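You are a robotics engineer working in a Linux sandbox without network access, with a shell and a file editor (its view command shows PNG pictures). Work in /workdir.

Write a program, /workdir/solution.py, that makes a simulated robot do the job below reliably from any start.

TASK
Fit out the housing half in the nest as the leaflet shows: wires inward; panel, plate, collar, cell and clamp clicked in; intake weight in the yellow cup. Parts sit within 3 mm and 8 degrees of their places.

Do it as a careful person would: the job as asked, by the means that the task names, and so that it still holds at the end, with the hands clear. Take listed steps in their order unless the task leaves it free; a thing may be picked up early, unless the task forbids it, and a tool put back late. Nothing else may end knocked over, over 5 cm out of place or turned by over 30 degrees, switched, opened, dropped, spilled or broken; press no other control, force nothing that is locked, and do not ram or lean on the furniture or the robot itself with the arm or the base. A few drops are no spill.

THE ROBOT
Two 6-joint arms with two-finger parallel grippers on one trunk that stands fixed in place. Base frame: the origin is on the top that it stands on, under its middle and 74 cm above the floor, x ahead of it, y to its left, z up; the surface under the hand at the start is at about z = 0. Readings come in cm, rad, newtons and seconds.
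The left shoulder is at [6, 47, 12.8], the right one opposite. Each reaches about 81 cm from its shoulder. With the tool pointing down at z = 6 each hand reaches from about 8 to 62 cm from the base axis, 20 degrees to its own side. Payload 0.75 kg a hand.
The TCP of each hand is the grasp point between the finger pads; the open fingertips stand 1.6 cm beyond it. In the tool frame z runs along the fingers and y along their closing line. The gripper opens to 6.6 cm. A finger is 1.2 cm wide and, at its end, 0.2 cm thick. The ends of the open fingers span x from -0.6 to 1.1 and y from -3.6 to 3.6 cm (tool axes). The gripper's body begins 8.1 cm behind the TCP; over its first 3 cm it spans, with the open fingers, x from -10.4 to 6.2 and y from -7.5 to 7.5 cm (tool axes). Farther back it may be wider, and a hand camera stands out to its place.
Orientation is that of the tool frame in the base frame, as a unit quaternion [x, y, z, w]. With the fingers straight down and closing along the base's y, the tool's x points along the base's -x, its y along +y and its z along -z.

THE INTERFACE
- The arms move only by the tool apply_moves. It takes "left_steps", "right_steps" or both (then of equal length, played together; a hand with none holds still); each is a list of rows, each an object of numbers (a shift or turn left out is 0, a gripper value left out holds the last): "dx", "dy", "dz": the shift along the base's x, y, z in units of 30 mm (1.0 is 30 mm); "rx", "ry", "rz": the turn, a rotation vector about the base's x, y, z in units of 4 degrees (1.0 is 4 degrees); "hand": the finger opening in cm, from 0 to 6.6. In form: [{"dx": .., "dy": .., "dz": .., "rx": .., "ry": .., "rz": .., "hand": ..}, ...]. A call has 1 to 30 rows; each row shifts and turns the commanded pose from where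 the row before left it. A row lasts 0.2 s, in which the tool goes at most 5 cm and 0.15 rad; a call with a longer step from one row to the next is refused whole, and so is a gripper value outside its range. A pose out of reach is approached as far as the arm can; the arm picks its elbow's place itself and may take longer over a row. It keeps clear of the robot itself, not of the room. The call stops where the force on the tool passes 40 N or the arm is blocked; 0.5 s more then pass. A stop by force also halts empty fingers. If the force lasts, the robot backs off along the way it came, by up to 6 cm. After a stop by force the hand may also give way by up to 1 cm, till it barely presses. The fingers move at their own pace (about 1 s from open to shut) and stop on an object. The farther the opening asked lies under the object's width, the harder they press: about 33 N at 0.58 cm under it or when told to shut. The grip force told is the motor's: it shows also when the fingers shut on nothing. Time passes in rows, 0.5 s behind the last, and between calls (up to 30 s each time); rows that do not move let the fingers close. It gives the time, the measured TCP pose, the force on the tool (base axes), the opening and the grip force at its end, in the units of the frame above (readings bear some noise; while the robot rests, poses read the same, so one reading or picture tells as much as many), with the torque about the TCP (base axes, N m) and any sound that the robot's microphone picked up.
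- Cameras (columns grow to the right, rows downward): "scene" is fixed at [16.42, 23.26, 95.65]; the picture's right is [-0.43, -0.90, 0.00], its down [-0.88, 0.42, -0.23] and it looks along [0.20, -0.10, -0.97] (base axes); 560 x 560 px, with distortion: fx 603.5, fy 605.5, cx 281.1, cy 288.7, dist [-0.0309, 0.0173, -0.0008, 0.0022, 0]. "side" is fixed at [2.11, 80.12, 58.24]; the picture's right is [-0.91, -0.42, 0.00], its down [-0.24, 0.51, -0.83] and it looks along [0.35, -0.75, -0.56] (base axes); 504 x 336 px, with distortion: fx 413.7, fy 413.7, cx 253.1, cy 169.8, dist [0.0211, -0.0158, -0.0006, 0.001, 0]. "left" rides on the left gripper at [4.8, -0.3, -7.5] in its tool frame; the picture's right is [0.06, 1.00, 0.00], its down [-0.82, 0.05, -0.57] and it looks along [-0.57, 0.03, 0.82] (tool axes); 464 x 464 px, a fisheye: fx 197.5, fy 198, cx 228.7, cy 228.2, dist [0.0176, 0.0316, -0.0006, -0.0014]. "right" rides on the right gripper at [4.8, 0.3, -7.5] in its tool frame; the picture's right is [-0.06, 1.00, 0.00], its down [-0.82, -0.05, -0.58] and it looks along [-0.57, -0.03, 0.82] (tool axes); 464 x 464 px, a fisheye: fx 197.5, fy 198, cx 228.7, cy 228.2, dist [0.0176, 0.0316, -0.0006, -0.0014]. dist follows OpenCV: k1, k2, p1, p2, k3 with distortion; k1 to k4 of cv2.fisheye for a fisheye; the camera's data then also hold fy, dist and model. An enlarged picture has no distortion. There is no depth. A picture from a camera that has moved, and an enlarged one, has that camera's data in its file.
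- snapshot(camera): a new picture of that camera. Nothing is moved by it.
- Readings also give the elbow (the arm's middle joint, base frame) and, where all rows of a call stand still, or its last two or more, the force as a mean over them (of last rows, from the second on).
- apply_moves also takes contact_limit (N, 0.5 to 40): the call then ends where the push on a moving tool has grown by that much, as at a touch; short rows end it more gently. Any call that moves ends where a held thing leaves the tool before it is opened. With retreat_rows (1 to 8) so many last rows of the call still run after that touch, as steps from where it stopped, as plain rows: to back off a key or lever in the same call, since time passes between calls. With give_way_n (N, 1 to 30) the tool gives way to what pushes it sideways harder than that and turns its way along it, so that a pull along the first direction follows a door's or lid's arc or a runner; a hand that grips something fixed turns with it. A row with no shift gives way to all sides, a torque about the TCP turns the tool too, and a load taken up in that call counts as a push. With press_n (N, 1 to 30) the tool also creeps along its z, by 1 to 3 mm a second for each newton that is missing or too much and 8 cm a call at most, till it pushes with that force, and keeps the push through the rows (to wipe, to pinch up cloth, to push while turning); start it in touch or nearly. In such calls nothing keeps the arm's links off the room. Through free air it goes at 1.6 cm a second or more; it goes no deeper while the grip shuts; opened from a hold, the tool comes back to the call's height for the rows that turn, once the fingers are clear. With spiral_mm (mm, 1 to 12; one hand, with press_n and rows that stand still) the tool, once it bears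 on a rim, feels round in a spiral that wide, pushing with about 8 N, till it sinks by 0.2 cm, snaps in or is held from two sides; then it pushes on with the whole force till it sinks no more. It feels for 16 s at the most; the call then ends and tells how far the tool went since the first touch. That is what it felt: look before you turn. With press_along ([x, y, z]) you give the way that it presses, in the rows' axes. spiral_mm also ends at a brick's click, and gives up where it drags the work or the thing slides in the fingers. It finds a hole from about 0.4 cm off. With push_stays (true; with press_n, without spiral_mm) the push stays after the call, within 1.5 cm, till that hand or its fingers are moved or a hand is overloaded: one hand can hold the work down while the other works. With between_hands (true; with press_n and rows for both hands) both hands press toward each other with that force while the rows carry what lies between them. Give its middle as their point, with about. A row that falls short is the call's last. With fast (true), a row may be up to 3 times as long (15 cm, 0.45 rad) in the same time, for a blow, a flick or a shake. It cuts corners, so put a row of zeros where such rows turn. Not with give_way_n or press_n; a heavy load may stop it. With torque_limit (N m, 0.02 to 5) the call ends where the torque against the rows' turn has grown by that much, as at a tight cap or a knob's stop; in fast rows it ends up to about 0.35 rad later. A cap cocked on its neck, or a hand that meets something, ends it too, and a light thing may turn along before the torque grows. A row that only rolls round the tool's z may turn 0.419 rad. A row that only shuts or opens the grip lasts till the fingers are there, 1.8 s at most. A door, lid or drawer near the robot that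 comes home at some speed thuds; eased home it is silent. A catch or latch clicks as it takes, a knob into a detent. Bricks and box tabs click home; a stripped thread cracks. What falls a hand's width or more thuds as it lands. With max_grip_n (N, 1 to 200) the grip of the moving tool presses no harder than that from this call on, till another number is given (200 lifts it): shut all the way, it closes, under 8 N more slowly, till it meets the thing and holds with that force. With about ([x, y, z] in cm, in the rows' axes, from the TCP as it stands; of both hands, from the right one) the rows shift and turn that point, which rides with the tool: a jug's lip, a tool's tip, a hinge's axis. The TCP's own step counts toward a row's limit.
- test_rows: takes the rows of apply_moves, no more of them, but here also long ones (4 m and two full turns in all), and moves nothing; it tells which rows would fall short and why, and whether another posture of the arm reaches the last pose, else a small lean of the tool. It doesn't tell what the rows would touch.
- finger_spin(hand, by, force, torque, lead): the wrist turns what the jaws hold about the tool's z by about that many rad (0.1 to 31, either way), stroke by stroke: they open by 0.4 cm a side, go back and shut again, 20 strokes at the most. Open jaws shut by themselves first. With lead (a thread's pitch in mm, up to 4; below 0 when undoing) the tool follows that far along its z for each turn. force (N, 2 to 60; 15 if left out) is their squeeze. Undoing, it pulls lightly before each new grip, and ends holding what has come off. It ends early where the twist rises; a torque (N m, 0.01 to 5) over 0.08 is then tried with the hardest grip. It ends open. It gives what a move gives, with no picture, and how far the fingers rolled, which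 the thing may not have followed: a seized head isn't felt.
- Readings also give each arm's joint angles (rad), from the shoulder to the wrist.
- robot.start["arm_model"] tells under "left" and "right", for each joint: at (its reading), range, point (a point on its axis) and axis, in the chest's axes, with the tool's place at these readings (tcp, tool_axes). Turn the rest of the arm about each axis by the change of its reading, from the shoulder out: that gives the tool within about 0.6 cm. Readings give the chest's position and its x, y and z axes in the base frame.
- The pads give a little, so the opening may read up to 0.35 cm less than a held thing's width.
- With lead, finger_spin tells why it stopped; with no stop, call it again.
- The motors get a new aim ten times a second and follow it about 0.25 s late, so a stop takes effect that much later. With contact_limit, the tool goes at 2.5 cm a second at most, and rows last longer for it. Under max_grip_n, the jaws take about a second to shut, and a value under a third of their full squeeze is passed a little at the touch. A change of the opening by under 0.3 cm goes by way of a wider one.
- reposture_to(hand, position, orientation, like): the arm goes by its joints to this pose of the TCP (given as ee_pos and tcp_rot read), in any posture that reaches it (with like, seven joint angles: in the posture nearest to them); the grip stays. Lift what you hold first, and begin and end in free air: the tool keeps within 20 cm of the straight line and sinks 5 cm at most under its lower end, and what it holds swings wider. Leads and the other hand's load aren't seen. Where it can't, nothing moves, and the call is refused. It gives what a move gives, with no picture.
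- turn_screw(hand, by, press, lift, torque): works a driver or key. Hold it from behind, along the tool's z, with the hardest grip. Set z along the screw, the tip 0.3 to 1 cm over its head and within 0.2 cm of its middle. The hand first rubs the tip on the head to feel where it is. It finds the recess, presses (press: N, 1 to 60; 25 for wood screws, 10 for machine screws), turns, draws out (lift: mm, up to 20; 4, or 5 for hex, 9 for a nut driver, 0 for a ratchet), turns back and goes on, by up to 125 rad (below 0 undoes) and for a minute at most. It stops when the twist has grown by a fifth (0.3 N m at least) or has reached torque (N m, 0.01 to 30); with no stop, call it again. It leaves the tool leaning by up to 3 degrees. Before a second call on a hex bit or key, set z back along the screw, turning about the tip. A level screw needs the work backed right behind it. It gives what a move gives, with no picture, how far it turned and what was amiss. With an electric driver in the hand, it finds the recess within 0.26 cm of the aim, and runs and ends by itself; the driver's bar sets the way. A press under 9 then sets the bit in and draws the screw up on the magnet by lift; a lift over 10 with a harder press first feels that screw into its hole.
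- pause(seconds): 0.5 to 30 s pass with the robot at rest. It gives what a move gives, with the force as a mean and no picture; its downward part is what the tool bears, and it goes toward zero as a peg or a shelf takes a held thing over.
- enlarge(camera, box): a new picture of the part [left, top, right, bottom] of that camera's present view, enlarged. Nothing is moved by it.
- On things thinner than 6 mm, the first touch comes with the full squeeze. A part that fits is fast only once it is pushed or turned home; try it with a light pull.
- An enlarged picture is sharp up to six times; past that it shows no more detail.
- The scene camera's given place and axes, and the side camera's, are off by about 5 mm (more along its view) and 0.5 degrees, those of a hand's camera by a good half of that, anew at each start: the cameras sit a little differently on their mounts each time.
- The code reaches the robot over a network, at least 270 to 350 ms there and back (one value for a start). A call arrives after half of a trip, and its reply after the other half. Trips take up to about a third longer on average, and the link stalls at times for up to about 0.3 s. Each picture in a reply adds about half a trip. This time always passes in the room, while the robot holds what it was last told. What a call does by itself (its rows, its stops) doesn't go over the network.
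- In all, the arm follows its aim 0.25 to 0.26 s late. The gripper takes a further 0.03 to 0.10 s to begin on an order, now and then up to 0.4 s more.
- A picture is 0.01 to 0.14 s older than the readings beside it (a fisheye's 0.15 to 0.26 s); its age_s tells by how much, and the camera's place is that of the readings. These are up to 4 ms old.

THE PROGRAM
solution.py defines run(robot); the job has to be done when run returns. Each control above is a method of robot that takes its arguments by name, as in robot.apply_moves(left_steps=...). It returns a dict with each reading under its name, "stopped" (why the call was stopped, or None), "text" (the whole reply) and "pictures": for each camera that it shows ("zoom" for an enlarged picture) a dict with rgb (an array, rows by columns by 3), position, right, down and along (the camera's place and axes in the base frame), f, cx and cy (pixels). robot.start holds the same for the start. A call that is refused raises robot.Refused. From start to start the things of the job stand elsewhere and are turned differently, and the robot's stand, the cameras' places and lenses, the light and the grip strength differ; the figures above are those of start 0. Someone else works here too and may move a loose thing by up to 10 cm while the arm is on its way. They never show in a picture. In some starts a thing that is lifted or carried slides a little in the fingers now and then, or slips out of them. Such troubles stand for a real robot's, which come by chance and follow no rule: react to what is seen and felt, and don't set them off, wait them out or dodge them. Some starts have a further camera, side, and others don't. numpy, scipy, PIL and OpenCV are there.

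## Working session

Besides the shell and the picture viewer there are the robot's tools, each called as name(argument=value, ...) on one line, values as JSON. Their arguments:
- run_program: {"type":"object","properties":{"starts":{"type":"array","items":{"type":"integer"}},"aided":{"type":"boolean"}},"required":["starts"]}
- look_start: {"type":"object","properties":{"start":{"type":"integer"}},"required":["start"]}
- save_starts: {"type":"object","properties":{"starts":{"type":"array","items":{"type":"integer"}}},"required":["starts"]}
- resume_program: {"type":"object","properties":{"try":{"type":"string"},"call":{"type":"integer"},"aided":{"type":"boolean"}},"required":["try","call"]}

Start 0 reads:
t: 0.0
left_ee_pos: [30.19, 18.25, 28.16]
left_tcp_rot: [0.002, 1.0, 0.005, -0.005]
left_ft_force: [0.4, 0.8, 0.2]
left_moment: [0.02, 0.06, -0.01]
left_finger_gap: 6.59
left_gripper_force: 0.0
left_joint angles: [0.869, 0.084, 0.0, 1.29, 0.002, 1.784, 0.866]
left_elbow: [11.25, 40.77, 42.14]
right_ee_pos: [28.28, -5.61, 26.23]
right_tcp_rot: [-0.002, 1.0, -0.007, -0.004]
right_ft_force: [0.2, -0.2, 0.0]
right_moment: [-0.02, -0.03, -0.03]
right_finger_gap: 6.6
right_gripper_force: 0.0
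right_joint angles: [1.077, 0.464, 0.0, 0.792, 0.0, 1.901, 1.073]
right_elbow: [15.06, -30.77, 36.97]
chest position: [0.01, 0.0, 12.8]
chest axes: [[1.0, 0.0, 0.0], [0.0, 1.0, 0.0], [0.0, 0.0, 1.0]]
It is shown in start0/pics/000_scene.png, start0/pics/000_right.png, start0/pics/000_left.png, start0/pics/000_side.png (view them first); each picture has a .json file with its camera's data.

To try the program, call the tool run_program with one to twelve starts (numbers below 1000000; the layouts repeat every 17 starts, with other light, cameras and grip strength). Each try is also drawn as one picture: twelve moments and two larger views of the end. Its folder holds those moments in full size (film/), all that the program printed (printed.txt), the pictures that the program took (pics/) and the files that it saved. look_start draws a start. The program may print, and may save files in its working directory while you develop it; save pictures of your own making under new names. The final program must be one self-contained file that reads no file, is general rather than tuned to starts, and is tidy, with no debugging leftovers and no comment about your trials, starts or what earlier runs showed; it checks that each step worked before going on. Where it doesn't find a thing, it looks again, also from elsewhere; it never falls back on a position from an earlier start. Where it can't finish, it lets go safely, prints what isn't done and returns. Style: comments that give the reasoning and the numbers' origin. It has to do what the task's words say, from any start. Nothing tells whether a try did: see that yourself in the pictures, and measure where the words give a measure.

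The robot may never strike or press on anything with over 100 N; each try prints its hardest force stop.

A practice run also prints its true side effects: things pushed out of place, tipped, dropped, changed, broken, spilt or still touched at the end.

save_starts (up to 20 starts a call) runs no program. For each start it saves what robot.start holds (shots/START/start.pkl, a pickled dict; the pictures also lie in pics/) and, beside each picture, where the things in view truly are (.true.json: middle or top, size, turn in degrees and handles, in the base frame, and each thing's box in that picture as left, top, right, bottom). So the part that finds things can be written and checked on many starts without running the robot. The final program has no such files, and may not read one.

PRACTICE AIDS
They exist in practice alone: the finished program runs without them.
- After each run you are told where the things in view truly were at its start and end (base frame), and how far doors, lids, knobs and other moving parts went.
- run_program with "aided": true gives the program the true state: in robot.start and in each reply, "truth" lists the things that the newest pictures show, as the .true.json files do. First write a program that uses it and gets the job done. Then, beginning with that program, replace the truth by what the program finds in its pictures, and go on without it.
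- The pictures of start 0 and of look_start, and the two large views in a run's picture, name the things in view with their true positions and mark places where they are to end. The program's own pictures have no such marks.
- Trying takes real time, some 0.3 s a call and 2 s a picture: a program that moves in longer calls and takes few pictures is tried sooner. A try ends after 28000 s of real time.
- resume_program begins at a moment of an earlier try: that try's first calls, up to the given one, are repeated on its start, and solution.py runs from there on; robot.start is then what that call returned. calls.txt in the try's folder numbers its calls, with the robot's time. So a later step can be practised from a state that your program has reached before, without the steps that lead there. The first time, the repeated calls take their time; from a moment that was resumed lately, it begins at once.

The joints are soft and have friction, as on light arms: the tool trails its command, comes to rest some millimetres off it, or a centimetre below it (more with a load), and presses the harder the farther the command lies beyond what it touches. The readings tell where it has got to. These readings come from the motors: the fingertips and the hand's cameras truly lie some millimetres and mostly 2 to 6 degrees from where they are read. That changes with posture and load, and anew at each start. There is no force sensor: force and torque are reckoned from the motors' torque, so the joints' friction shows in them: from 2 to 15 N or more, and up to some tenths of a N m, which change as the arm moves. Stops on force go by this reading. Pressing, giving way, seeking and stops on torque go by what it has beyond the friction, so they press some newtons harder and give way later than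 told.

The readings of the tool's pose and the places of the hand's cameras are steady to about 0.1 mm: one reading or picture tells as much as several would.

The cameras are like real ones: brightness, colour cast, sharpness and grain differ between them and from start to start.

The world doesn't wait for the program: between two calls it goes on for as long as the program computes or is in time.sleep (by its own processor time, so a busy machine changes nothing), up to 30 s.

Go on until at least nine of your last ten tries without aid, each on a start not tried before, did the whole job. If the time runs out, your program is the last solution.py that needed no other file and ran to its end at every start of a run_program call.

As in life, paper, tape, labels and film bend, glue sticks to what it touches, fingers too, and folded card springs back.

```bash
cd /workdir; ls -laR . | head -60; for f in start0/pics/*.json; do echo $f; cat $f; echo; done; nproc; free -g; python3 -c "import cv2, scipy, numpy; print(cv2.__version__, scipy.__version__, numpy.__version__)"
```

```text
.:
total 16
drwxr-xr-x  4 agent agent 4096 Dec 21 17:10 .
drwxr-xr-x 22 root  root  4096 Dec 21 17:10 ..
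drwxr-xr-x  2 agent agent 4096 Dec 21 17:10 pics
drwxr-xr-x  3 agent agent 4096 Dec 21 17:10 start0

./pics:
total 8
drwxr-xr-x 2 agent agent 4096 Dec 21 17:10 .
drwxr-xr-x 4 agent agent 4096 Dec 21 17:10 ..

./start0:
total 12
drwxr-xr-x 3 agent agent 4096 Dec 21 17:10 .
drwxr-xr-x 4 agent agent 4096 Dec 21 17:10 ..
drwxr-xr-x 2 agent agent 4096 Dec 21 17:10 pics

./start0/pics:
total 1204
drwxr-xr-x 2 agent agent   4096 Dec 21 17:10 .
drwxr-xr-x 3 agent agent   4096 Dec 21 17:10 ..
-rw-r--r-- 1 agent agent    270 Jan  1  1970 000_left.json
-rw-r--r-- 1 agent agent 264193 Jan  1  1970 000_left.png
-rw-r--r-- 1 agent agent    272 Jan  1  1970 000_right.json
-rw-r--r-- 1 agent agent 266232 Jan  1  1970 000_right.png
-rw-r--r-- 1 agent agent    275 Jan  1  1970 000_scene.json
-rw-r--r-- 1 agent agent 409901 Jan  1  1970 000_scene.png
-rw-r--r-- 1 agent agent    273 Jan  1  1970 000_side.json
-rw-r--r-- 1 agent agent 258861 Jan  1  1970 000_side.png
start0/pics/000_left.json
{"position": [25.46, 17.89, 35.82], "right": [-0.0563, 0.9984, 0.0097], "down": [0.8239, 0.041, 0.5654], "along": [0.564, 0.0397, -0.8248], "f": 197.5, "cx": 228.7, "cy": 228.2, "fy": 198.0, "dist": [0.0176, 0.0316, -0.0006, -0.0014], "model": "fisheye", "age_s": 0.213}
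start0/pics/000_right.json
{"position": [23.65, -5.17, 33.87], "right": [0.0565, 0.9983, -0.0148], "down": [0.8212, -0.038, 0.5694], "along": [0.5678, -0.0443, -0.8219], "f": 197.5, "cx": 228.7, "cy": 228.2, "fy": 198.0, "dist": [0.0176, 0.0316, -0.0006, -0.0014], "model": "fisheye", "age_s": 0.16}
start0/pics/000_scene.json
{"position": [16.42, 23.26, 95.65], "right": [-0.4332, -0.9013, 0.0], "down": [-0.8781, 0.4221, -0.2253], "along": [0.2031, -0.0976, -0.9743], "f": 603.5, "cx": 281.1, "cy": 288.7, "fy": 605.5, "dist": [-0.0309, 0.0173, -0.0008, 0.0022, 0], "model": "radial", "age_s": 0.033}
start0/pics/000_side.json
{"position": [2.11, 80.12, 58.24], "right": [-0.9059, -0.4234, 0.0], "down": [-0.2372, 0.5075, -0.8284], "along": [0.3507, -0.7505, -0.5602], "f": 413.7, "cx": 253.1, "cy": 169.8, "fy": 413.7, "dist": [0.0211, -0.0158, -0.0006, 0.001, 0], "model": "radial", "age_s": 0.024}
2
               total        used        free      shared  buff/cache   available
Mem:               3           0           3           0           0           3
Swap:              0           0           0
4.12.0 1.16.1 2.3.5
```

View /workdir/start0/pics/000_scene.png

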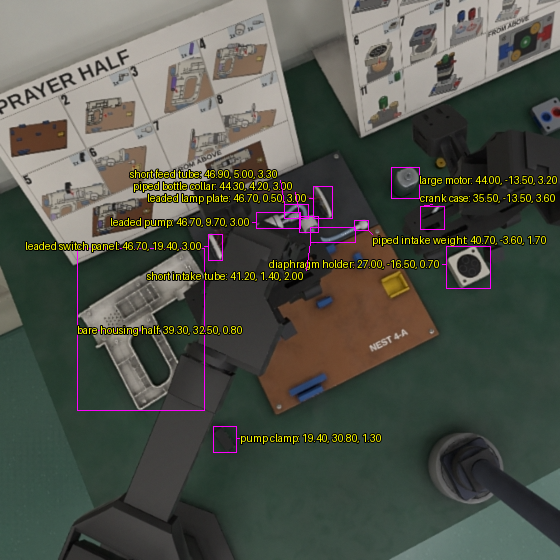

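View /workdir/start0/pics/000_right.png

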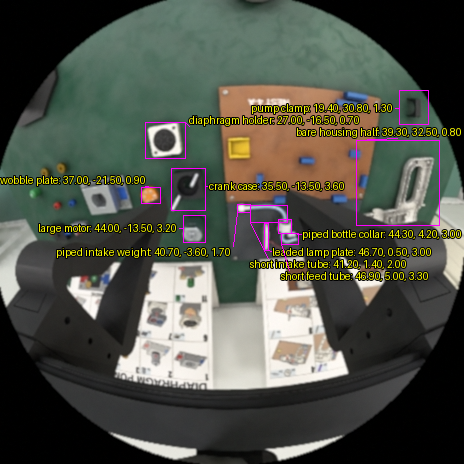

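View /workdir/start0/pics/000_left.png

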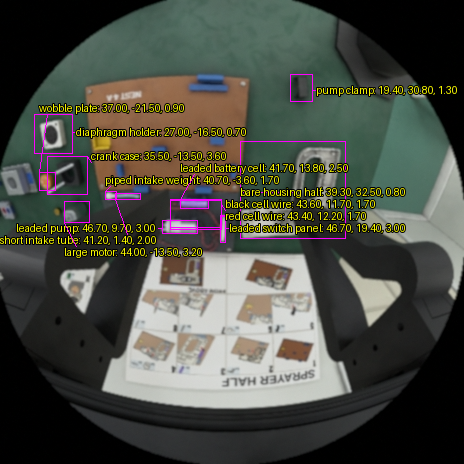

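View /workdir/start0/pics/000_side.png

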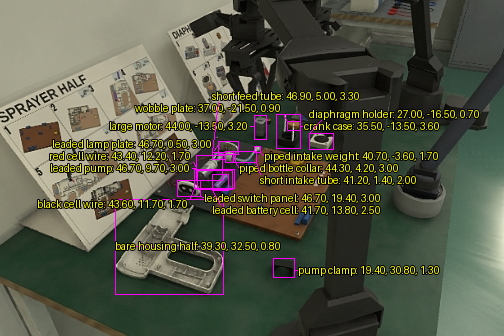

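save_starts(starts=[0,1,2,3,4,5,6,7,8,9,10,11,12,13,14,15,16])

```text
shots/0: start.pkl, pics/000_scene.true.json, pics/000_right.true.json, pics/000_left.true.json, pics/000_side.true.json
shots/1: start.pkl, pics/000_scene.true.json, pics/000_right.true.json, pics/000_left.true.json, pics/000_side.true.json
shots/2: start.pkl, pics/000_scene.true.json, pics/000_right.true.json, pics/000_left.true.json, pics/000_side.true.json
shots/3: start.pkl, pics/000_scene.true.json, pics/000_right.true.json, pics/000_left.true.json, pics/000_side.true.json
shots/4: start.pkl, pics/000_scene.true.json, pics/000_right.true.json, pics/000_left.true.json, pics/000_side.true.json
shots/5: start.pkl, pics/000_scene.true.json, pics/000_right.true.json, pics/000_left.true.json, pics/000_side.true.json
shots/6: start.pkl, pics/000_scene.true.json, pics/000_right.true.json, pics/000_left.true.json, pics/000_side.true.json
shots/7: start.pkl, pics/000_scene.true.json, pics/000_right.true.json, pics/000_left.true.json, pics/000_side.true.json
shots/8: start.pkl, pics/000_scene.true.json, pics/000_right.true.json, pics/000_left.true.json, pics/000_side.true.json
shots/9: start.pkl, pics/000_scene.true.json, pics/000_right.true.json, pics/000_left.true.json, pics/000_side.true.json
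shots/10: start.pkl, pics/000_scene.true.json, pics/000_right.true.json, pics/000_left.true.json, pics/000_side.true.json
shots/11: start.pkl, pics/000_scene.true.json, pics/000_right.true.json, pics/000_left.true.json, pics/000_side.true.json
shots/12: start.pkl, pics/000_scene.true.json, pics/000_right.true.json, pics/000_left.true.json, pics/000_side.true.json
shots/13: start.pkl, pics/000_scene.true.json, pics/000_right.true.json, pics/000_left.true.json, pics/000_side.true.json
shots/14: start.pkl, pics/000_scene.true.json, pics/000_right.true.json, pics/000_left.true.json, pics/000_side.true.json
shots/15: start.pkl, pics/000_scene.true.json, pics/000_right.true.json, pics/000_left.true.json, pics/000_side.true.json
shots/16: start.pkl, pics/000_scene.true.json, pics/000_right.true.json, pics/000_left.true.json, pics/000_side.true.json
```

```bash
cd /workdir; ls -R shots/0; cat shots/0/pics/000_scene.true.json; echo; python3 -c "
import pickle
d=pickle.load(open('shots/0/start.pkl','rb'))
for k,v in d.items():
    if k=='pictures':
        for c,p in v.items(): print(c,{a:(b if a!='rgb' else b.shape) for a,b in p.items()})
    else: print(k,repr(v))
"; pip list 2>/dev/null
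```

```text
shots/0:
pics
start.pkl

shots/0/pics:
000_left.json
000_left.png
000_left.true.json
000_right.json
000_right.png
000_right.true.json
000_scene.json
000_scene.png
000_scene.true.json
000_side.json
000_side.png
000_side.true.json
{"time_s": 0.0, "things": [{"name": "bare housing half", "centre": [39.3, 32.5, 0.8], "size": [20.0, 18.1, 2.0], "yaw": -82.0, "tilt": 2, "foot_top_z": [-0.6, 2.2], "box": [77, 248, 204, 410]}, {"name": "leaded pump", "centre": [46.7, 9.7, 3.0], "size": [9.4, 2.4, 2.4], "yaw": -90.0, "tilt": 0, "foot_top_z": [1.8, 4.2], "box": [256, 212, 300, 228]}, {"name": "piped intake weight", "centre": [40.7, -3.6, 1.7], "size": [2.1, 1.4, 1.4], "yaw": 90.0, "tilt": 0, "foot_top_z": [1.0, 2.4], "box": [354, 220, 368, 230]}, {"name": "leaded switch panel", "centre": [46.7, 19.4, 3.0], "size": [0.8, 5.6, 3.4], "yaw": -90.0, "tilt": 1, "foot_top_z": [1.2, 4.7], "box": [208, 234, 222, 260]}, {"name": "leaded lamp plate", "centre": [46.7, 0.5, 3.0], "size": [0.5, 5.6, 3.4], "yaw": -90.0, "tilt": 0, "foot_top_z": [1.2, 4.7], "box": [313, 186, 332, 218]}, {"name": "leaded battery cell", "centre": [41.7, 13.8, 2.5], "size": [1.5, 5.0, 1.4], "yaw": -180.0, "tilt": 0, "foot_top_z": [1.8, 3.2]}, {"name": "piped bottle collar", "centre": [44.3, 4.2, 3.0], "size": [2.7, 1.7, 2.7], "yaw": -90.0, "tilt": 0, "foot_top_z": [1.6, 4.3], "box": [299, 216, 318, 232]}, {"name": "pump clamp", "centre": [19.4, 30.8, 1.3], "size": [1.6, 3.6, 2.5], "yaw": -78.0, "tilt": 0, "foot_top_z": [0.0, 2.5], "box": [213, 426, 236, 452]}, {"name": "crank case", "centre": [35.5, -13.5, 3.6], "size": [5.2, 5.2, 7.1], "yaw": -90.0, "tilt": 0, "foot_top_z": [0.0, 7.1], "box": [420, 206, 444, 229]}, {"name": "diaphragm holder", "centre": [27.0, -16.5, 0.7], "size": [5.2, 5.2, 1.4], "yaw":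 -90.0, "tilt": 0, "foot_top_z": [0.0, 1.4], "box": [446, 246, 490, 288]}, {"name": "short intake tube", "centre": [41.2, 1.4, 2.0], "corners": [[40.7, -2.5, 1.7], [40.7, -2.5, 1.7], [43.3, 4.2, 3.0], [41.9, 3.9, 2.7]], "top_z": 3.0, "box": [310, 227, 355, 242]}, {"name": "large motor", "centre": [44.0, -13.5, 3.2], "size": [3.5, 3.0, 6.4], "yaw": -90.0, "tilt": 0, "foot_top_z": [0.0, 6.4], "box": [391, 167, 419, 198]}, {"name": "red cell wire", "centre": [43.4, 12.2, 1.7], "corners": [[42.4, 6.9, 1.1], [42.9, 6.9, 1.1], [45.9, 19.0, 3.7], [45.9, 19.0, 3.7]], "top_z": 3.7}, {"name": "black cell wire", "centre": [43.6, 11.7, 1.7], "corners": [[41.9, 6.9, 1.1], [43.0, 6.3, 1.1], [46.3, 19.0, 3.7], [46.3, 19.0, 3.7]], "top_z": 3.7}, {"name": "wobble plate", "centre": [37.0, -21.5, 0.9], "size": [3.4, 3.4, 1.7], "yaw": -90.0, "tilt": 0, "foot_top_z": [0.0, 1.7]}, {"name": "short feed tube", "centre": [46.9, 5.0, 3.3], "corners": [[45.1, 4.2, 3.0], [46.7, 3.8, 3.1], [47.9, 4.7, 3.5], [47.3, 7.2, 3.4]], "top_z": 3.5, "box": [284, 204, 308, 218]}]}
stopped None
text 't: 0.0\nleft_ee_pos: [30.19, 18.25, 28.16]\nleft_tcp_rot: [0.002, 1.0, 0.005, -0.005]\nleft_ft_force: [0.4, 0.8, 0.2]\nleft_moment: [0.02, 0.06, -0.01]\nleft_finger_gap: 6.59\nleft_gripper_force: 0.0\nleft_joint angles: [0.869, 0.084, 0.0, 1.29, 0.002, 1.784, 0.866]\nleft_elbow: [11.25, 40.77, 42.14]\nright_ee_pos: [28.28, -5.61, 26.23]\nright_tcp_rot: [-0.002, 1.0, -0.007, -0.004]\nright_ft_force: [0.2, -0.2, 0.0]\nright_moment: [-0.02, -0.03, -0.03]\nright_finger_gap: 6.6\nright_gripper_force: 0.0\nright_joint angles: [1.077, 0.464, 0.0, 0.792, 0.0, 1.901, 1.073]\nright_elbow: [15.06, -30.77, 36.97]\nchest position: [0.01, 0.0, 12.8]\nchest axes: [[1.0, 0.0, 0.0], [0.0, 1.0, 0.0], [0.0, 0.0, 1.0]]'
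t 0.0
left_ee_pos [30.19, 18.25, 28.16]
left_tcp_rot [0.002, 1.0, 0.005, -0.005]
left_ft_force [0.4, 0.8, 0.2]
left_moment [0.02, 0.06, -0.01]
left_finger_gap 6.59
left_gripper_force 0.0
left_joint angles [0.869, 0.084, 0.0, 1.29, 0.002, 1.784, 0.866]
left_elbow [11.25, 40.77, 42.14]
right_ee_pos [28.28, -5.61, 26.23]
right_tcp_rot [-0.002, 1.0, -0.007, -0.004]
right_ft_force [0.2, -0.2, 0.0]
right_moment [-0.02, -0.03, -0.03]
right_finger_gap 6.6
right_gripper_force 0.0
right_joint angles [1.077, 0.464, 0.0, 0.792, 0.0, 1.901, 1.073]
right_elbow [15.06, -30.77, 36.97]
chest position [0.01, 0.0, 12.8]
chest axes [[1.0, 0.0, 0.0], [0.0, 1.0, 0.0], [0.0, 0.0, 1.0]]
scene {'position': array([16.42, 23.26, 95.65]), 'right': array([-0.4332, -0.9013,  0.    ]), 'down': array([-0.8781,  0.4221, -0.2253]), 'along': array([ 0.2031, -0.0976, -0.9743]), 'f': 603.5, 'cx': 281.1, 'cy': 288.7, 'fy': 605.5, 'dist': array([-0.0309,  0.0173, -0.0008,  0.0022,  0.    ]), 'model': 'radial', 'age_s': 0.033, 'rgb': (560, 560, 3)}
right {'position': array([23.65, -5.17, 33.87]), 'right': array([ 0.0565,  0.9983, -0.0148]), 'down': array([ 0.8212, -0.038 ,  0.5694]), 'along': array([ 0.5678, -0.0443, -0.8219]), 'f': 197.5, 'cx': 228.7, 'cy': 228.2, 'fy': 198.0, 'dist': array([ 0.0176,  0.0316, -0.0006, -0.0014]), 'model': 'fisheye', 'age_s': 0.16, 'rgb': (464, 464, 3)}
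left {'position': array([25.46, 17.89, 35.82]), 'right': array([-0.0563,  0.9984,  0.0097]), 'down': array([0.8239, 0.041 , 0.5654]), 'along': array([ 0.564 ,  0.0397, -0.8248]), 'f': 197.5, 'cx': 228.7, 'cy': 228.2, 'fy': 198.0, 'dist': array([ 0.0176,  0.0316, -0.0006, -0.0014]), 'model': 'fisheye', 'age_s': 0.213, 'rgb': (464, 464, 3)}
side {'position': array([ 2.11, 80.12, 58.24]), 'right': array([-0.9059, -0.4234,  0.    ]), 'down': array([-0.2372,  0.5075, -0.8284]), 'along': array([ 0.3507, -0.7505, -0.5602]), 'f': 413.7, 'cx': 253.1, 'cy': 169.8, 'fy': 413.7, 'dist': array([ 0.0211, -0.0158, -0.0006,  0.001 ,  0.    ]), 'model': 'radial', 'age_s': 0.024, 'rgb': (336, 504, 3)}
arm_model {'left': {'at': [0.86952, 0.08325, 0.0, 1.2891, 0.00262, 1.78408, 0.86551], 'range': [[-3.05433, 3.05433], [-1.81514, 1.22173], [0.0, 0.0], [0.03491, 3.10669], [-3.05433, 3.05433], [-1.8326, 2.19911], [-3.05433, 3.05433]], 'point': [[6.0, 47.0, -4.8], [6.0, 47.0, 0.0], [6.0, 47.0, 0.0], [11.44, 40.56, 29.4], [24.09, 25.58, 33.35], [30.41, 18.09, 35.32], [30.29, 18.19, 24.85]], 'axis': [[0.0, 0.0, -1.0], [0.764, 0.6452, 0.0], [0.0, 0.0, 0.0], [0.764, 0.6452, 0.0], [-0.6325, 0.749, -0.1971], [0.7643, 0.6448, -0.0025], [0.0115, -0.0097, 0.9999]], 'slides': [False, False, False, False, False, False, False], 'tcp': [30.19, 18.28, 15.35], 'tool_axes': [[-0.9999, 0.0036, 0.0107], [0.0037, 0.9999, 0.0096], [-0.0107, 0.0097, -0.9999]]}, 'right': {'at': [1.07687, 0.46461, 0.0, 0.79238, 0.0, 1.89997, 1.07303], 'range': [[-3.05433, 3.05433], [-1.81514, 1.22173], [0.0, 0.0], [0.03491, 3.10669], [-3.05433, 3.05433], [-1.8326, 2.19911], [-3.05433, 3.05433]], 'point': [[6.0, -47.0, -4.8], [6.0, -47.0, 0.0], [6.0, -47.0, 0.0], [14.9, -30.48, 24.16], [23.92, -13.73, 30.33], [28.42, -5.35, 33.41], [28.35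, -5.49, 22.94]], 'axis': [[0.0, 0.0, 1.0], [-0.8805, 0.4741, 0.0], [0.0, 0.0, 0.0], [-0.8805, 0.4741, 0.0], [0.4509, 0.8375, 0.3086], [-0.8805, 0.4741, -0.0001], [-0.0072, -0.0136, -0.9999]], 'slides': [False, False, False, False, False, False, False], 'tcp': [28.29, -5.62, 13.44], 'tool_axes': [[-1.0, -0.0029, 0.0065], [-0.003, 0.9999, -0.0136], [-0.0064, -0.0136, -0.9999]]}}
```

View /workdir/shots/0/pics/000_scene.png

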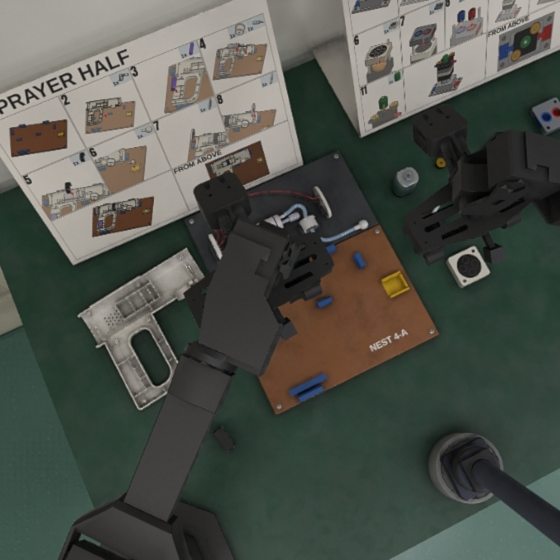

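```bash
cd /workdir; mkdir -p tmp; cat > tmp/lay.py <<'E'
import json,glob,pickle,cv2,numpy as np
names=['bare housing half','leaded pump','piped intake weight','leaded switch panel','leaded lamp plate','leaded battery cell','piped bottle collar','pump clamp']
ims=[]
for s in range(17):
    T={}
    for f in glob.glob(f'shots/{s}/pics/*.true.json'):
        for t in json.load(open(f))['things']: T[t['name']]=t
    d=pickle.load(open(f'shots/{s}/start.pkl','rb'))
    print(s,list(d['pictures']),d['left_ee_pos'],d['right_ee_pos'],d['arm_model']['left']['point'][0],d['arm_model']['right']['point'][0],d['chest position'],np.round(d['pictures']['scene']['position']))
    for n in names:
        if n in T: print('    ',n,T[n]['centre'],T[n]['yaw'],T[n]['size'],T[n]['tilt'])
    print('     others',[n for n in T if n not in names])
    im=d['pictures']['scene']['rgb'][:,:,::-1].copy()
    cv2.putText(im,str(s),(10,40),0,1.2,(0,255,255),2)
    ims.append(cv2.resize(im,(560,560)))
ims.append(ims[0]*0)
for k in range(3):
    cv2.imwrite(f'tmp/lay{k}.png',np.vstack([np.hstack(ims[k*6+r*3:k*6+r*3+3]) for r in range(2)]))
E
python3 tmp/lay.py
```

```text
0 ['scene', 'right', 'left', 'side'] [30.19, 18.25, 28.16] [28.28, -5.61, 26.23] [6.0, 47.0, -4.8] [6.0, -47.0, -4.8] [0.01, 0.0, 12.8] [16. 23. 96.]
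     bare housing half [39.3, 32.5, 0.8] -82.0 [20.0, 18.1, 2.0] 2
     leaded pump [46.7, 9.7, 3.0] -90.0 [9.4, 2.4, 2.4] 0
     piped intake weight [40.7, -3.6, 1.7] 90.0 [2.1, 1.4, 1.4] 0
     leaded switch panel [46.7, 19.4, 3.0] -90.0 [0.8, 5.6, 3.4] 1
     leaded lamp plate [46.7, 0.5, 3.0] -90.0 [0.5, 5.6, 3.4] 0
     leaded battery cell [41.7, 13.8, 2.5] -180.0 [1.5, 5.0, 1.4] 0
     piped bottle collar [44.3, 4.2, 3.0] -90.0 [2.7, 1.7, 2.7] 0
     pump clamp [19.4, 30.8, 1.3] -78.0 [1.6, 3.6, 2.5] 0
     others ['crank case', 'diaphragm holder', 'short intake tube', 'large motor', 'red cell wire', 'black cell wire', 'wobble plate', 'short feed tube']
1 ['scene', 'right', 'left', 'side'] [28.16, 21.44, 30.47] [34.51, -7.21, 21.55] [6.0, 47.0, -4.8] [6.0, -47.0, -4.8] [0.0, -0.01, 12.81] [ 8.  8. 93.]
     bare housing half [28.1, 35.5, 0.8] -84.0 [20.0, 18.1, 2.0] 2
     leaded pump [46.7, 9.7, 3.0] -90.0 [9.4, 2.4, 2.4] 0
     piped intake weight [40.7, -3.6, 1.7] 90.0 [2.1, 1.4, 1.4] 0
     leaded switch panel [46.7, 19.4, 3.0] -90.0 [0.8, 5.6, 3.4] 1
     leaded lamp plate [46.7, 0.5, 3.0] -90.0 [0.5, 5.6, 3.4] 0
     leaded battery cell [41.7, 13.8, 2.5] -180.0 [1.5, 5.0, 1.4] 0
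     piped bottle collar [44.3, 4.2, 3.0] -90.0 [2.7, 1.7, 2.7] 0
     pump clamp [26.8, 30.6, 1.3] -67.0 [1.6, 3.6, 2.5] 0
     others ['crank case', 'large motor', 'short intake tube', 'diaphragm holder', 'wobble plate', 'short feed tube', 'brass cam', 'black cell wire']
2 ['scene', 'right', 'left', 'side'] [35.94, 29.17, 21.71] [28.66, -3.49, 23.76] [6.0, 47.0, -4.8] [6.0, -47.0, -4.8] [0.01, 0.01, 12.82] [ -3.  29. 126.]
     bare housing half [40.2, 36.0, 0.8] -92.0 [20.0, 18.1, 2.0] 2
     leaded pump [46.7, 9.7, 3.0] -90.0 [9.4, 2.4, 2.4] 0
     piped intake weight [40.7, -3.6, 1.7] 90.0 [2.1, 1.4, 1.4] 0
     leaded switch panel [46.7, 19.4, 3.0] -90.0 [0.8, 5.6, 3.4] 1
     leaded lamp plate [46.7, 0.5, 3.0] -90.0 [0.5, 5.6, 3.4] 0
     leaded battery cell [41.7, 13.8, 2.5] -180.0 [1.5, 5.0, 1.4] 0
     piped bottle collar [44.3, 4.2, 3.0] -90.0 [2.7, 1.7, 2.7] 0
     pump clamp [25.4, 33.0, 1.3] -85.0 [1.6, 3.6, 2.5] 0
     others ['short intake tube', 'crank case', 'black motor wire', 'diaphragm holder', 'red cell wire', 'red motor wire', 'black cell wire', 'large motor']
3 ['scene', 'right', 'left', 'side'] [33.31, 25.23, 24.38] [28.43, -4.88, 26.56] [6.0, 47.0, -4.8] [6.0, -47.0, -4.8] [0.0, 0.01, 12.79] [16. 12. 95.]
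     bare housing half [35.5, 35.7, 0.8] -95.0 [20.0, 18.1, 2.0] 2
     leaded pump [46.7, 9.7, 3.0] -90.0 [9.4, 2.4, 2.4] 0
     piped intake weight [40.7, -3.6, 1.7] 90.0 [2.1, 1.4, 1.4] 0
     leaded switch panel [46.7, 19.4, 3.0] -90.0 [0.8, 5.6, 3.4] 1
     leaded lamp plate [46.7, 0.5, 3.0] -90.0 [0.5, 5.6, 3.4] 0
     leaded battery cell [41.7, 13.8, 2.5] -180.0 [1.5, 5.0, 1.4] 0
     piped bottle collar [44.3, 4.2, 3.0] -90.0 [2.7, 1.7, 2.7] 0
     pump clamp [14.9, 25.1, 1.3] -107.0 [1.6, 3.6, 2.5] 0
     others ['crank case', 'short intake tube', 'red cell wire', 'diaphragm holder', 'black motor wire', 'black cell wire', 'red motor wire', 'large motor']
4 ['scene', 'right', 'left', 'side'] [34.38, 28.15, 26.97] [34.99, -4.93, 21.55] [6.0, 47.0, -4.8] [6.0, -47.0, -4.8] [-0.01, 0.01, 12.81] [16. 17. 96.]
     bare housing half [28.2, 35.2, 0.8] -101.0 [20.0, 18.1, 2.0] 2
     leaded pump [46.7, 9.7, 3.0] -90.0 [9.4, 2.4, 2.4] 0
     piped intake weight [40.7, -3.6, 1.7] 90.0 [2.1, 1.4, 1.4] 0
     leaded switch panel [46.7, 19.4, 3.0] -90.0 [0.8, 5.6, 3.4] 1
     leaded lamp plate [46.7, 0.5, 3.0] -90.0 [0.5, 5.6, 3.4] 0
     leaded battery cell [41.7, 13.8, 2.5] -180.0 [1.5, 5.0, 1.4] 0
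     piped bottle collar [44.3, 4.2, 3.0] -90.0 [2.7, 1.7, 2.7] 0
     pump clamp [13.1, 17.2, 1.3] -115.0 [1.6, 3.6, 2.5] 0
     others ['short intake tube', 'crank case', 'large motor', 'short feed tube', 'diaphragm holder', 'wobble plate', 'black cell wire', 'red cell wire']
5 ['scene', 'right', 'left', 'side'] [27.74, 22.0, 29.85] [28.82, -2.4, 24.24] [6.0, 47.0, -4.8] [6.0, -47.0, -4.8] [0.01, -0.0, 12.78] [14. 11. 95.]
     bare housing half [29.1, 35.5, 0.8] -101.0 [20.0, 18.1, 2.0] 2
     leaded pump [46.7, 9.7, 3.0] -90.0 [9.4, 2.4, 2.4] 0
     piped intake weight [40.7, -3.6, 1.7] 90.0 [2.1, 1.4, 1.4] 0
     leaded switch panel [46.7, 19.4, 3.0] -90.0 [0.8, 5.6, 3.4] 1
     leaded lamp plate [46.7, 0.5, 3.0] -90.0 [0.5, 5.6, 3.4] 0
     leaded battery cell [41.7, 13.8, 2.5] -180.0 [1.5, 5.0, 1.4] 0
     piped bottle collar [44.3, 4.2, 3.0] -90.0 [2.7, 1.7, 2.7] 0
     pump clamp [15.7, 26.9, 1.3] -66.0 [1.6, 3.6, 2.5] 0
     others ['short intake tube', 'crank case', 'diaphragm holder', 'large motor', 'short feed tube', 'black cell wire', 'red cell wire', 'wobble plate']
6 ['scene', 'right', 'left', 'side'] [28.61, 20.83, 30.2] [35.17, -3.28, 21.49] [6.0, 47.0, -4.8] [6.0, -47.0, -4.8] [-0.01, 0.0, 12.81] [ 39.  34. 131.]
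     bare housing half [27.6, 32.0, 0.8] -61.0 [20.0, 18.1, 2.0] 2
     leaded pump [46.7, 9.7, 3.0] -90.0 [9.4, 2.4, 2.4] 0
     piped intake weight [40.7, -3.6, 1.7] 90.0 [2.1, 1.4, 1.4] 0
     leaded switch panel [46.7, 19.4, 3.0] -90.0 [0.8, 5.6, 3.4] 1
     leaded lamp plate [46.7, 0.5, 3.0] -90.0 [0.5, 5.6, 3.4] 0
     leaded battery cell [41.7, 13.8, 2.5] -180.0 [1.5, 5.0, 1.4] 0
     piped bottle collar [44.3, 4.2, 3.0] -90.0 [2.7, 1.7, 2.7] 0
     pump clamp [18.9, 26.5, 1.3] -123.0 [1.6, 3.6, 2.5] 0
     others ['short intake tube', 'crank case', 'large motor', 'short feed tube', 'diaphragm holder', 'black cell wire', 'red cell wire', 'wobble plate']
7 ['scene', 'right', 'left', 'side'] [28.59, 20.91, 31.37] [28.12, -6.29, 27.04] [6.0, 47.0, -4.8] [6.0, -47.0, -4.8] [-0.0, -0.01, 12.8] [36. 27. 96.]
     bare housing half [37.7, 34.9, 0.8] -79.0 [20.0, 18.1, 2.0] 2
     leaded pump [46.7, 9.7, 3.0] -90.0 [9.4, 2.4, 2.4] 0
     piped intake weight [40.7, -3.6, 1.7] 90.0 [2.1, 1.4, 1.4] 0
     leaded switch panel [46.7, 19.4, 3.0] -90.0 [0.8, 5.6, 3.4] 1
     leaded lamp plate [46.7, 0.5, 3.0] -90.0 [0.5, 5.6, 3.4] 0
     leaded battery cell [41.7, 13.8, 2.5] -180.0 [1.5, 5.0, 1.4] 0
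     piped bottle collar [44.3, 4.2, 3.0] -90.0 [2.7, 1.7, 2.7] 0
     pump clamp [19.3, 31.3, 1.3] -118.0 [1.6, 3.6, 2.5] 0
     others ['crank case', 'diaphragm holder', 'short intake tube', 'large motor', 'wobble plate', 'short feed tube', 'red cell wire', 'black cell wire']
8 ['scene', 'right', 'left', 'side'] [31.72, 27.26, 26.37] [35.24, -2.73, 21.08] [6.0, 47.0, -4.8] [6.0, -47.0, -4.8] [0.01, 0.0, 12.8] [ 5. 15. 93.]
     bare housing half [32.3, 34.7, 0.8] -85.0 [20.0, 18.1, 2.0] 2
     leaded pump [46.7, 9.7, 3.0] -90.0 [9.4, 2.4, 2.4] 0
     piped intake weight [40.7, -3.6, 1.7] 90.0 [2.1, 1.4, 1.4] 0
     leaded switch panel [46.7, 19.4, 3.0] -90.0 [0.8, 5.6, 3.4] 1
     leaded lamp plate [46.7, 0.5, 3.0] -90.0 [0.5, 5.6, 3.4] 0
     leaded battery cell [41.7, 13.8, 2.5] -180.0 [1.5, 5.0, 1.4] 0
     piped bottle collar [44.3, 4.2, 3.0] -90.0 [2.7, 1.7, 2.7] 0
     pump clamp [13.1, 20.0, 1.3] -76.0 [1.6, 3.6, 2.5] 0
     others ['short intake tube', 'short feed tube', 'crank case', 'large motor', 'black cell wire', 'red cell wire', 'diaphragm holder', 'wobble plate']
9 ['scene', 'right', 'left', 'side'] [32.06, 26.87, 28.3] [33.87, -9.75, 21.56] [6.0, 47.0, -4.8] [6.0, -47.0, -4.8] [0.01, -0.01, 12.8] [ 7.  2. 92.]
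     bare housing half [37.7, 33.3, 0.8] -93.0 [20.0, 18.1, 2.0] 2
     leaded pump [46.7, 9.7, 3.0] -90.0 [9.4, 2.4, 2.4] 0
     piped intake weight [40.7, -3.6, 1.7] 90.0 [2.1, 1.4, 1.4] 0
     leaded switch panel [46.7, 19.4, 3.0] -90.0 [0.8, 5.6, 3.4] 1
     leaded lamp plate [46.7, 0.5, 3.0] -90.0 [0.5, 5.6, 3.4] 0
     leaded battery cell [41.7, 13.8, 2.5] -180.0 [1.5, 5.0, 1.4] 0
     piped bottle collar [44.3, 4.2, 3.0] -90.0 [2.7, 1.7, 2.7] 0
     pump clamp [14.8, 17.6, 1.3] -59.0 [1.6, 3.6, 2.5] 0
     others ['crank case', 'large motor', 'diaphragm holder', 'wobble plate', 'short intake tube', 'brass cam', 'short feed tube', 'black cell wire']
10 ['scene', 'right', 'left', 'side'] [37.06, 25.31, 21.73] [34.96, -4.86, 21.52] [6.0, 47.0, -4.8] [6.0, -47.0, -4.8] [0.02, -0.0, 12.81] [ 5.  8. 92.]
     bare housing half [33.0, 37.4, 0.8] -97.0 [20.0, 18.1, 2.0] 2
     leaded pump [46.7, 9.7, 3.0] -90.0 [9.4, 2.4, 2.4] 0
     piped intake weight [40.7, -3.6, 1.7] 90.0 [2.1, 1.4, 1.4] 0
     leaded switch panel [46.7, 19.4, 3.0] -90.0 [0.8, 5.6, 3.4] 1
     leaded lamp plate [46.7, 0.5, 3.0] -90.0 [0.5, 5.6, 3.4] 0
     leaded battery cell [41.7, 13.8, 2.5] -180.0 [1.5, 5.0, 1.4] 0
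     piped bottle collar [44.3, 4.2, 3.0] -90.0 [2.7, 1.7, 2.7] 0
     pump clamp [26.7, 31.9, 1.3] -99.0 [1.6, 3.6, 2.5] 0
     others ['short intake tube', 'crank case', 'large motor', 'short feed tube', 'black motor wire', 'red cell wire', 'diaphragm holder', 'black cell wire']
11 ['scene', 'right', 'left', 'side'] [29.92, 18.81, 24.89] [34.19, -8.61, 21.56] [6.0, 47.0, -4.8] [6.0, -47.0, -4.8] [0.0, -0.01, 12.8] [-0. 10. 92.]
     bare housing half [26.6, 36.6, 0.8] -98.0 [20.0, 18.1, 2.0] 2
     leaded pump [46.7, 9.7, 3.0] -90.0 [9.4, 2.4, 2.4] 0
     piped intake weight [40.7, -3.6, 1.7] 90.0 [2.1, 1.4, 1.4] 0
     leaded switch panel [46.7, 19.4, 3.0] -90.0 [0.8, 5.6, 3.4] 1
     leaded lamp plate [46.7, 0.5, 3.0] -90.0 [0.5, 5.6, 3.4] 0
     leaded battery cell [41.7, 13.8, 2.5] -180.0 [1.5, 5.0, 1.4] 0
     piped bottle collar [44.3, 4.2, 3.0] -90.0 [2.7, 1.7, 2.7] 0
     pump clamp [20.4, 32.5, 1.3] -112.0 [1.6, 3.6, 2.5] 0
     others ['crank case', 'large motor', 'short intake tube', 'diaphragm holder', 'wobble plate', 'short feed tube', 'brass cam', 'red cell wire']
12 ['scene', 'right', 'left', 'side'] [28.81, 20.56, 28.37] [34.24, -8.5, 21.49] [6.0, 47.0, -4.8] [6.0, -47.0, -4.8] [-0.03, 0.01, 12.81] [ 9. -0. 91.]
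     bare housing half [40.9, 35.4, 0.8] -66.0 [20.0, 18.1, 2.0] 2
     leaded pump [46.7, 9.7, 3.0] -90.0 [9.4, 2.4, 2.4] 0
     piped intake weight [40.7, -3.6, 1.7] 90.0 [2.1, 1.4, 1.4] 0
     leaded switch panel [46.7, 19.4, 3.0] -90.0 [0.8, 5.6, 3.4] 1
     leaded lamp plate [46.7, 0.5, 3.0] -90.0 [0.5, 5.6, 3.4] 0
     leaded battery cell [41.7, 13.8, 2.5] -180.0 [1.5, 5.0, 1.4] 0
     piped bottle collar [44.3, 4.2, 3.0] -90.0 [2.7, 1.7, 2.7] 0
     pump clamp [14.6, 17.2, 1.3] -116.0 [1.6, 3.6, 2.5] 0
     others ['crank case', 'large motor', 'short intake tube', 'diaphragm holder', 'wobble plate', 'short feed tube', 'brass cam', 'black cell wire']
13 ['scene', 'right', 'left', 'side'] [34.44, 23.7, 21.74] [34.0, -9.5, 25.5] [6.0, 47.0, -4.8] [6.0, -47.0, -4.8] [-0.02, -0.01, 12.8] [ 9.  6. 93.]
     bare housing half [36.8, 34.8, 0.8] -72.0 [20.0, 18.1, 2.0] 2
     leaded pump [46.7, 9.7, 3.0] -90.0 [9.4, 2.4, 2.4] 0
     piped intake weight [40.7, -3.6, 1.7] 90.0 [2.1, 1.4, 1.4] 0
     leaded switch panel [46.7, 19.4, 3.0] -90.0 [0.8, 5.6, 3.4] 1
     leaded lamp plate [46.7, 0.5, 3.0] -90.0 [0.5, 5.6, 3.4] 0
     leaded battery cell [41.7, 13.8, 2.5] -180.0 [1.5, 5.0, 1.4] 0
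     piped bottle collar [44.3, 4.2, 3.0] -90.0 [2.7, 1.7, 2.7] 0
     pump clamp [19.9, 29.7, 1.3] -108.0 [1.6, 3.6, 2.5] 0
     others ['red cell wire', 'crank case', 'black cell wire', 'black motor wire', 'large motor', 'red motor wire', 'diaphragm holder', 'short intake tube']
14 ['scene', 'right', 'left', 'side'] [33.45, 25.04, 24.76] [34.83, -5.59, 21.49] [6.0, 47.0, -4.8] [6.0, -47.0, -4.8] [0.01, 0.0, 12.79] [ 5. 13. 94.]
     bare housing half [29.0, 38.4, 0.8] -103.0 [20.0, 18.1, 2.0] 2
     leaded pump [46.7, 9.7, 3.0] -90.0 [9.4, 2.4, 2.4] 0
     piped intake weight [40.7, -3.6, 1.7] 90.0 [2.1, 1.4, 1.4] 0
     leaded switch panel [46.7, 19.4, 3.0] -90.0 [0.8, 5.6, 3.4] 1
     leaded lamp plate [46.7, 0.5, 3.0] -90.0 [0.5, 5.6, 3.4] 0
     leaded battery cell [41.7, 13.8, 2.5] -180.0 [1.5, 5.0, 1.4] 0
     piped bottle collar [44.3, 4.2, 3.0] -90.0 [2.7, 1.7, 2.7] 0
     pump clamp [23.8, 33.2, 1.3] -104.0 [1.6, 3.6, 2.5] 0
     others ['short intake tube', 'crank case', 'large motor', 'short feed tube', 'diaphragm holder', 'wobble plate', 'black cell wire', 'red cell wire']
15 ['scene', 'right', 'left', 'side'] [29.4, 19.71, 29.87] [34.22, -8.46, 21.58] [6.0, 47.0, -4.8] [6.0, -47.0, -4.8] [0.01, -0.01, 12.83] [19. 13. 95.]
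     bare housing half [37.8, 35.0, 0.8] -70.0 [20.0, 18.1, 2.0] 2
     leaded pump [46.7, 9.7, 3.0] -90.0 [9.4, 2.4, 2.4] 0
     piped intake weight [40.7, -3.6, 1.7] 90.0 [2.1, 1.4, 1.4] 0
     leaded switch panel [46.7, 19.4, 3.0] -90.0 [0.8, 5.6, 3.4] 1
     leaded lamp plate [46.7, 0.5, 3.0] -90.0 [0.5, 5.6, 3.4] 0
     leaded battery cell [41.7, 13.8, 2.5] -180.0 [1.5, 5.0, 1.4] 0
     piped bottle collar [44.3, 4.2, 3.0] -90.0 [2.7, 1.7, 2.7] 0
     pump clamp [16.0, 30.5, 1.3] -87.0 [1.6, 3.6, 2.5] 0
     others ['crank case', 'large motor', 'diaphragm holder', 'short intake tube', 'wobble plate', 'short feed tube', 'brass cam', 'black cell wire']
16 ['scene', 'right', 'left', 'side'] [34.04, 24.18, 26.42] [35.25, -2.98, 20.88] [6.0, 47.0, -4.8] [6.0, -47.0, -4.8] [-0.03, 0.01, 12.8] [41. 28. 95.]
     bare housing half [39.5, 35.4, 0.8] -109.0 [20.0, 18.1, 2.0] 2
     leaded pump [46.7, 9.7, 3.0] -90.0 [9.4, 2.4, 2.4] 0
     piped intake weight [40.7, -3.6, 1.7] 90.0 [2.1, 1.4, 1.4] 0
     leaded switch panel [46.7, 19.4, 3.0] -90.0 [0.8, 5.6, 3.4] 1
     leaded lamp plate [46.7, 0.5, 3.0] -90.0 [0.5, 5.6, 3.4] 0
     leaded battery cell [41.7, 13.8, 2.5] -180.0 [1.5, 5.0, 1.4] 0
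     piped bottle collar [44.3, 4.2, 3.0] -90.0 [2.7, 1.7, 2.7] 0
     pump clamp [23.4, 32.5, 1.3] -86.0 [1.6, 3.6, 2.5] 0
     others ['short intake tube', 'crank case', 'short feed tube', 'large motor', 'black cell wire', 'diaphragm holder', 'red cell wire', 'wobble plate']
```

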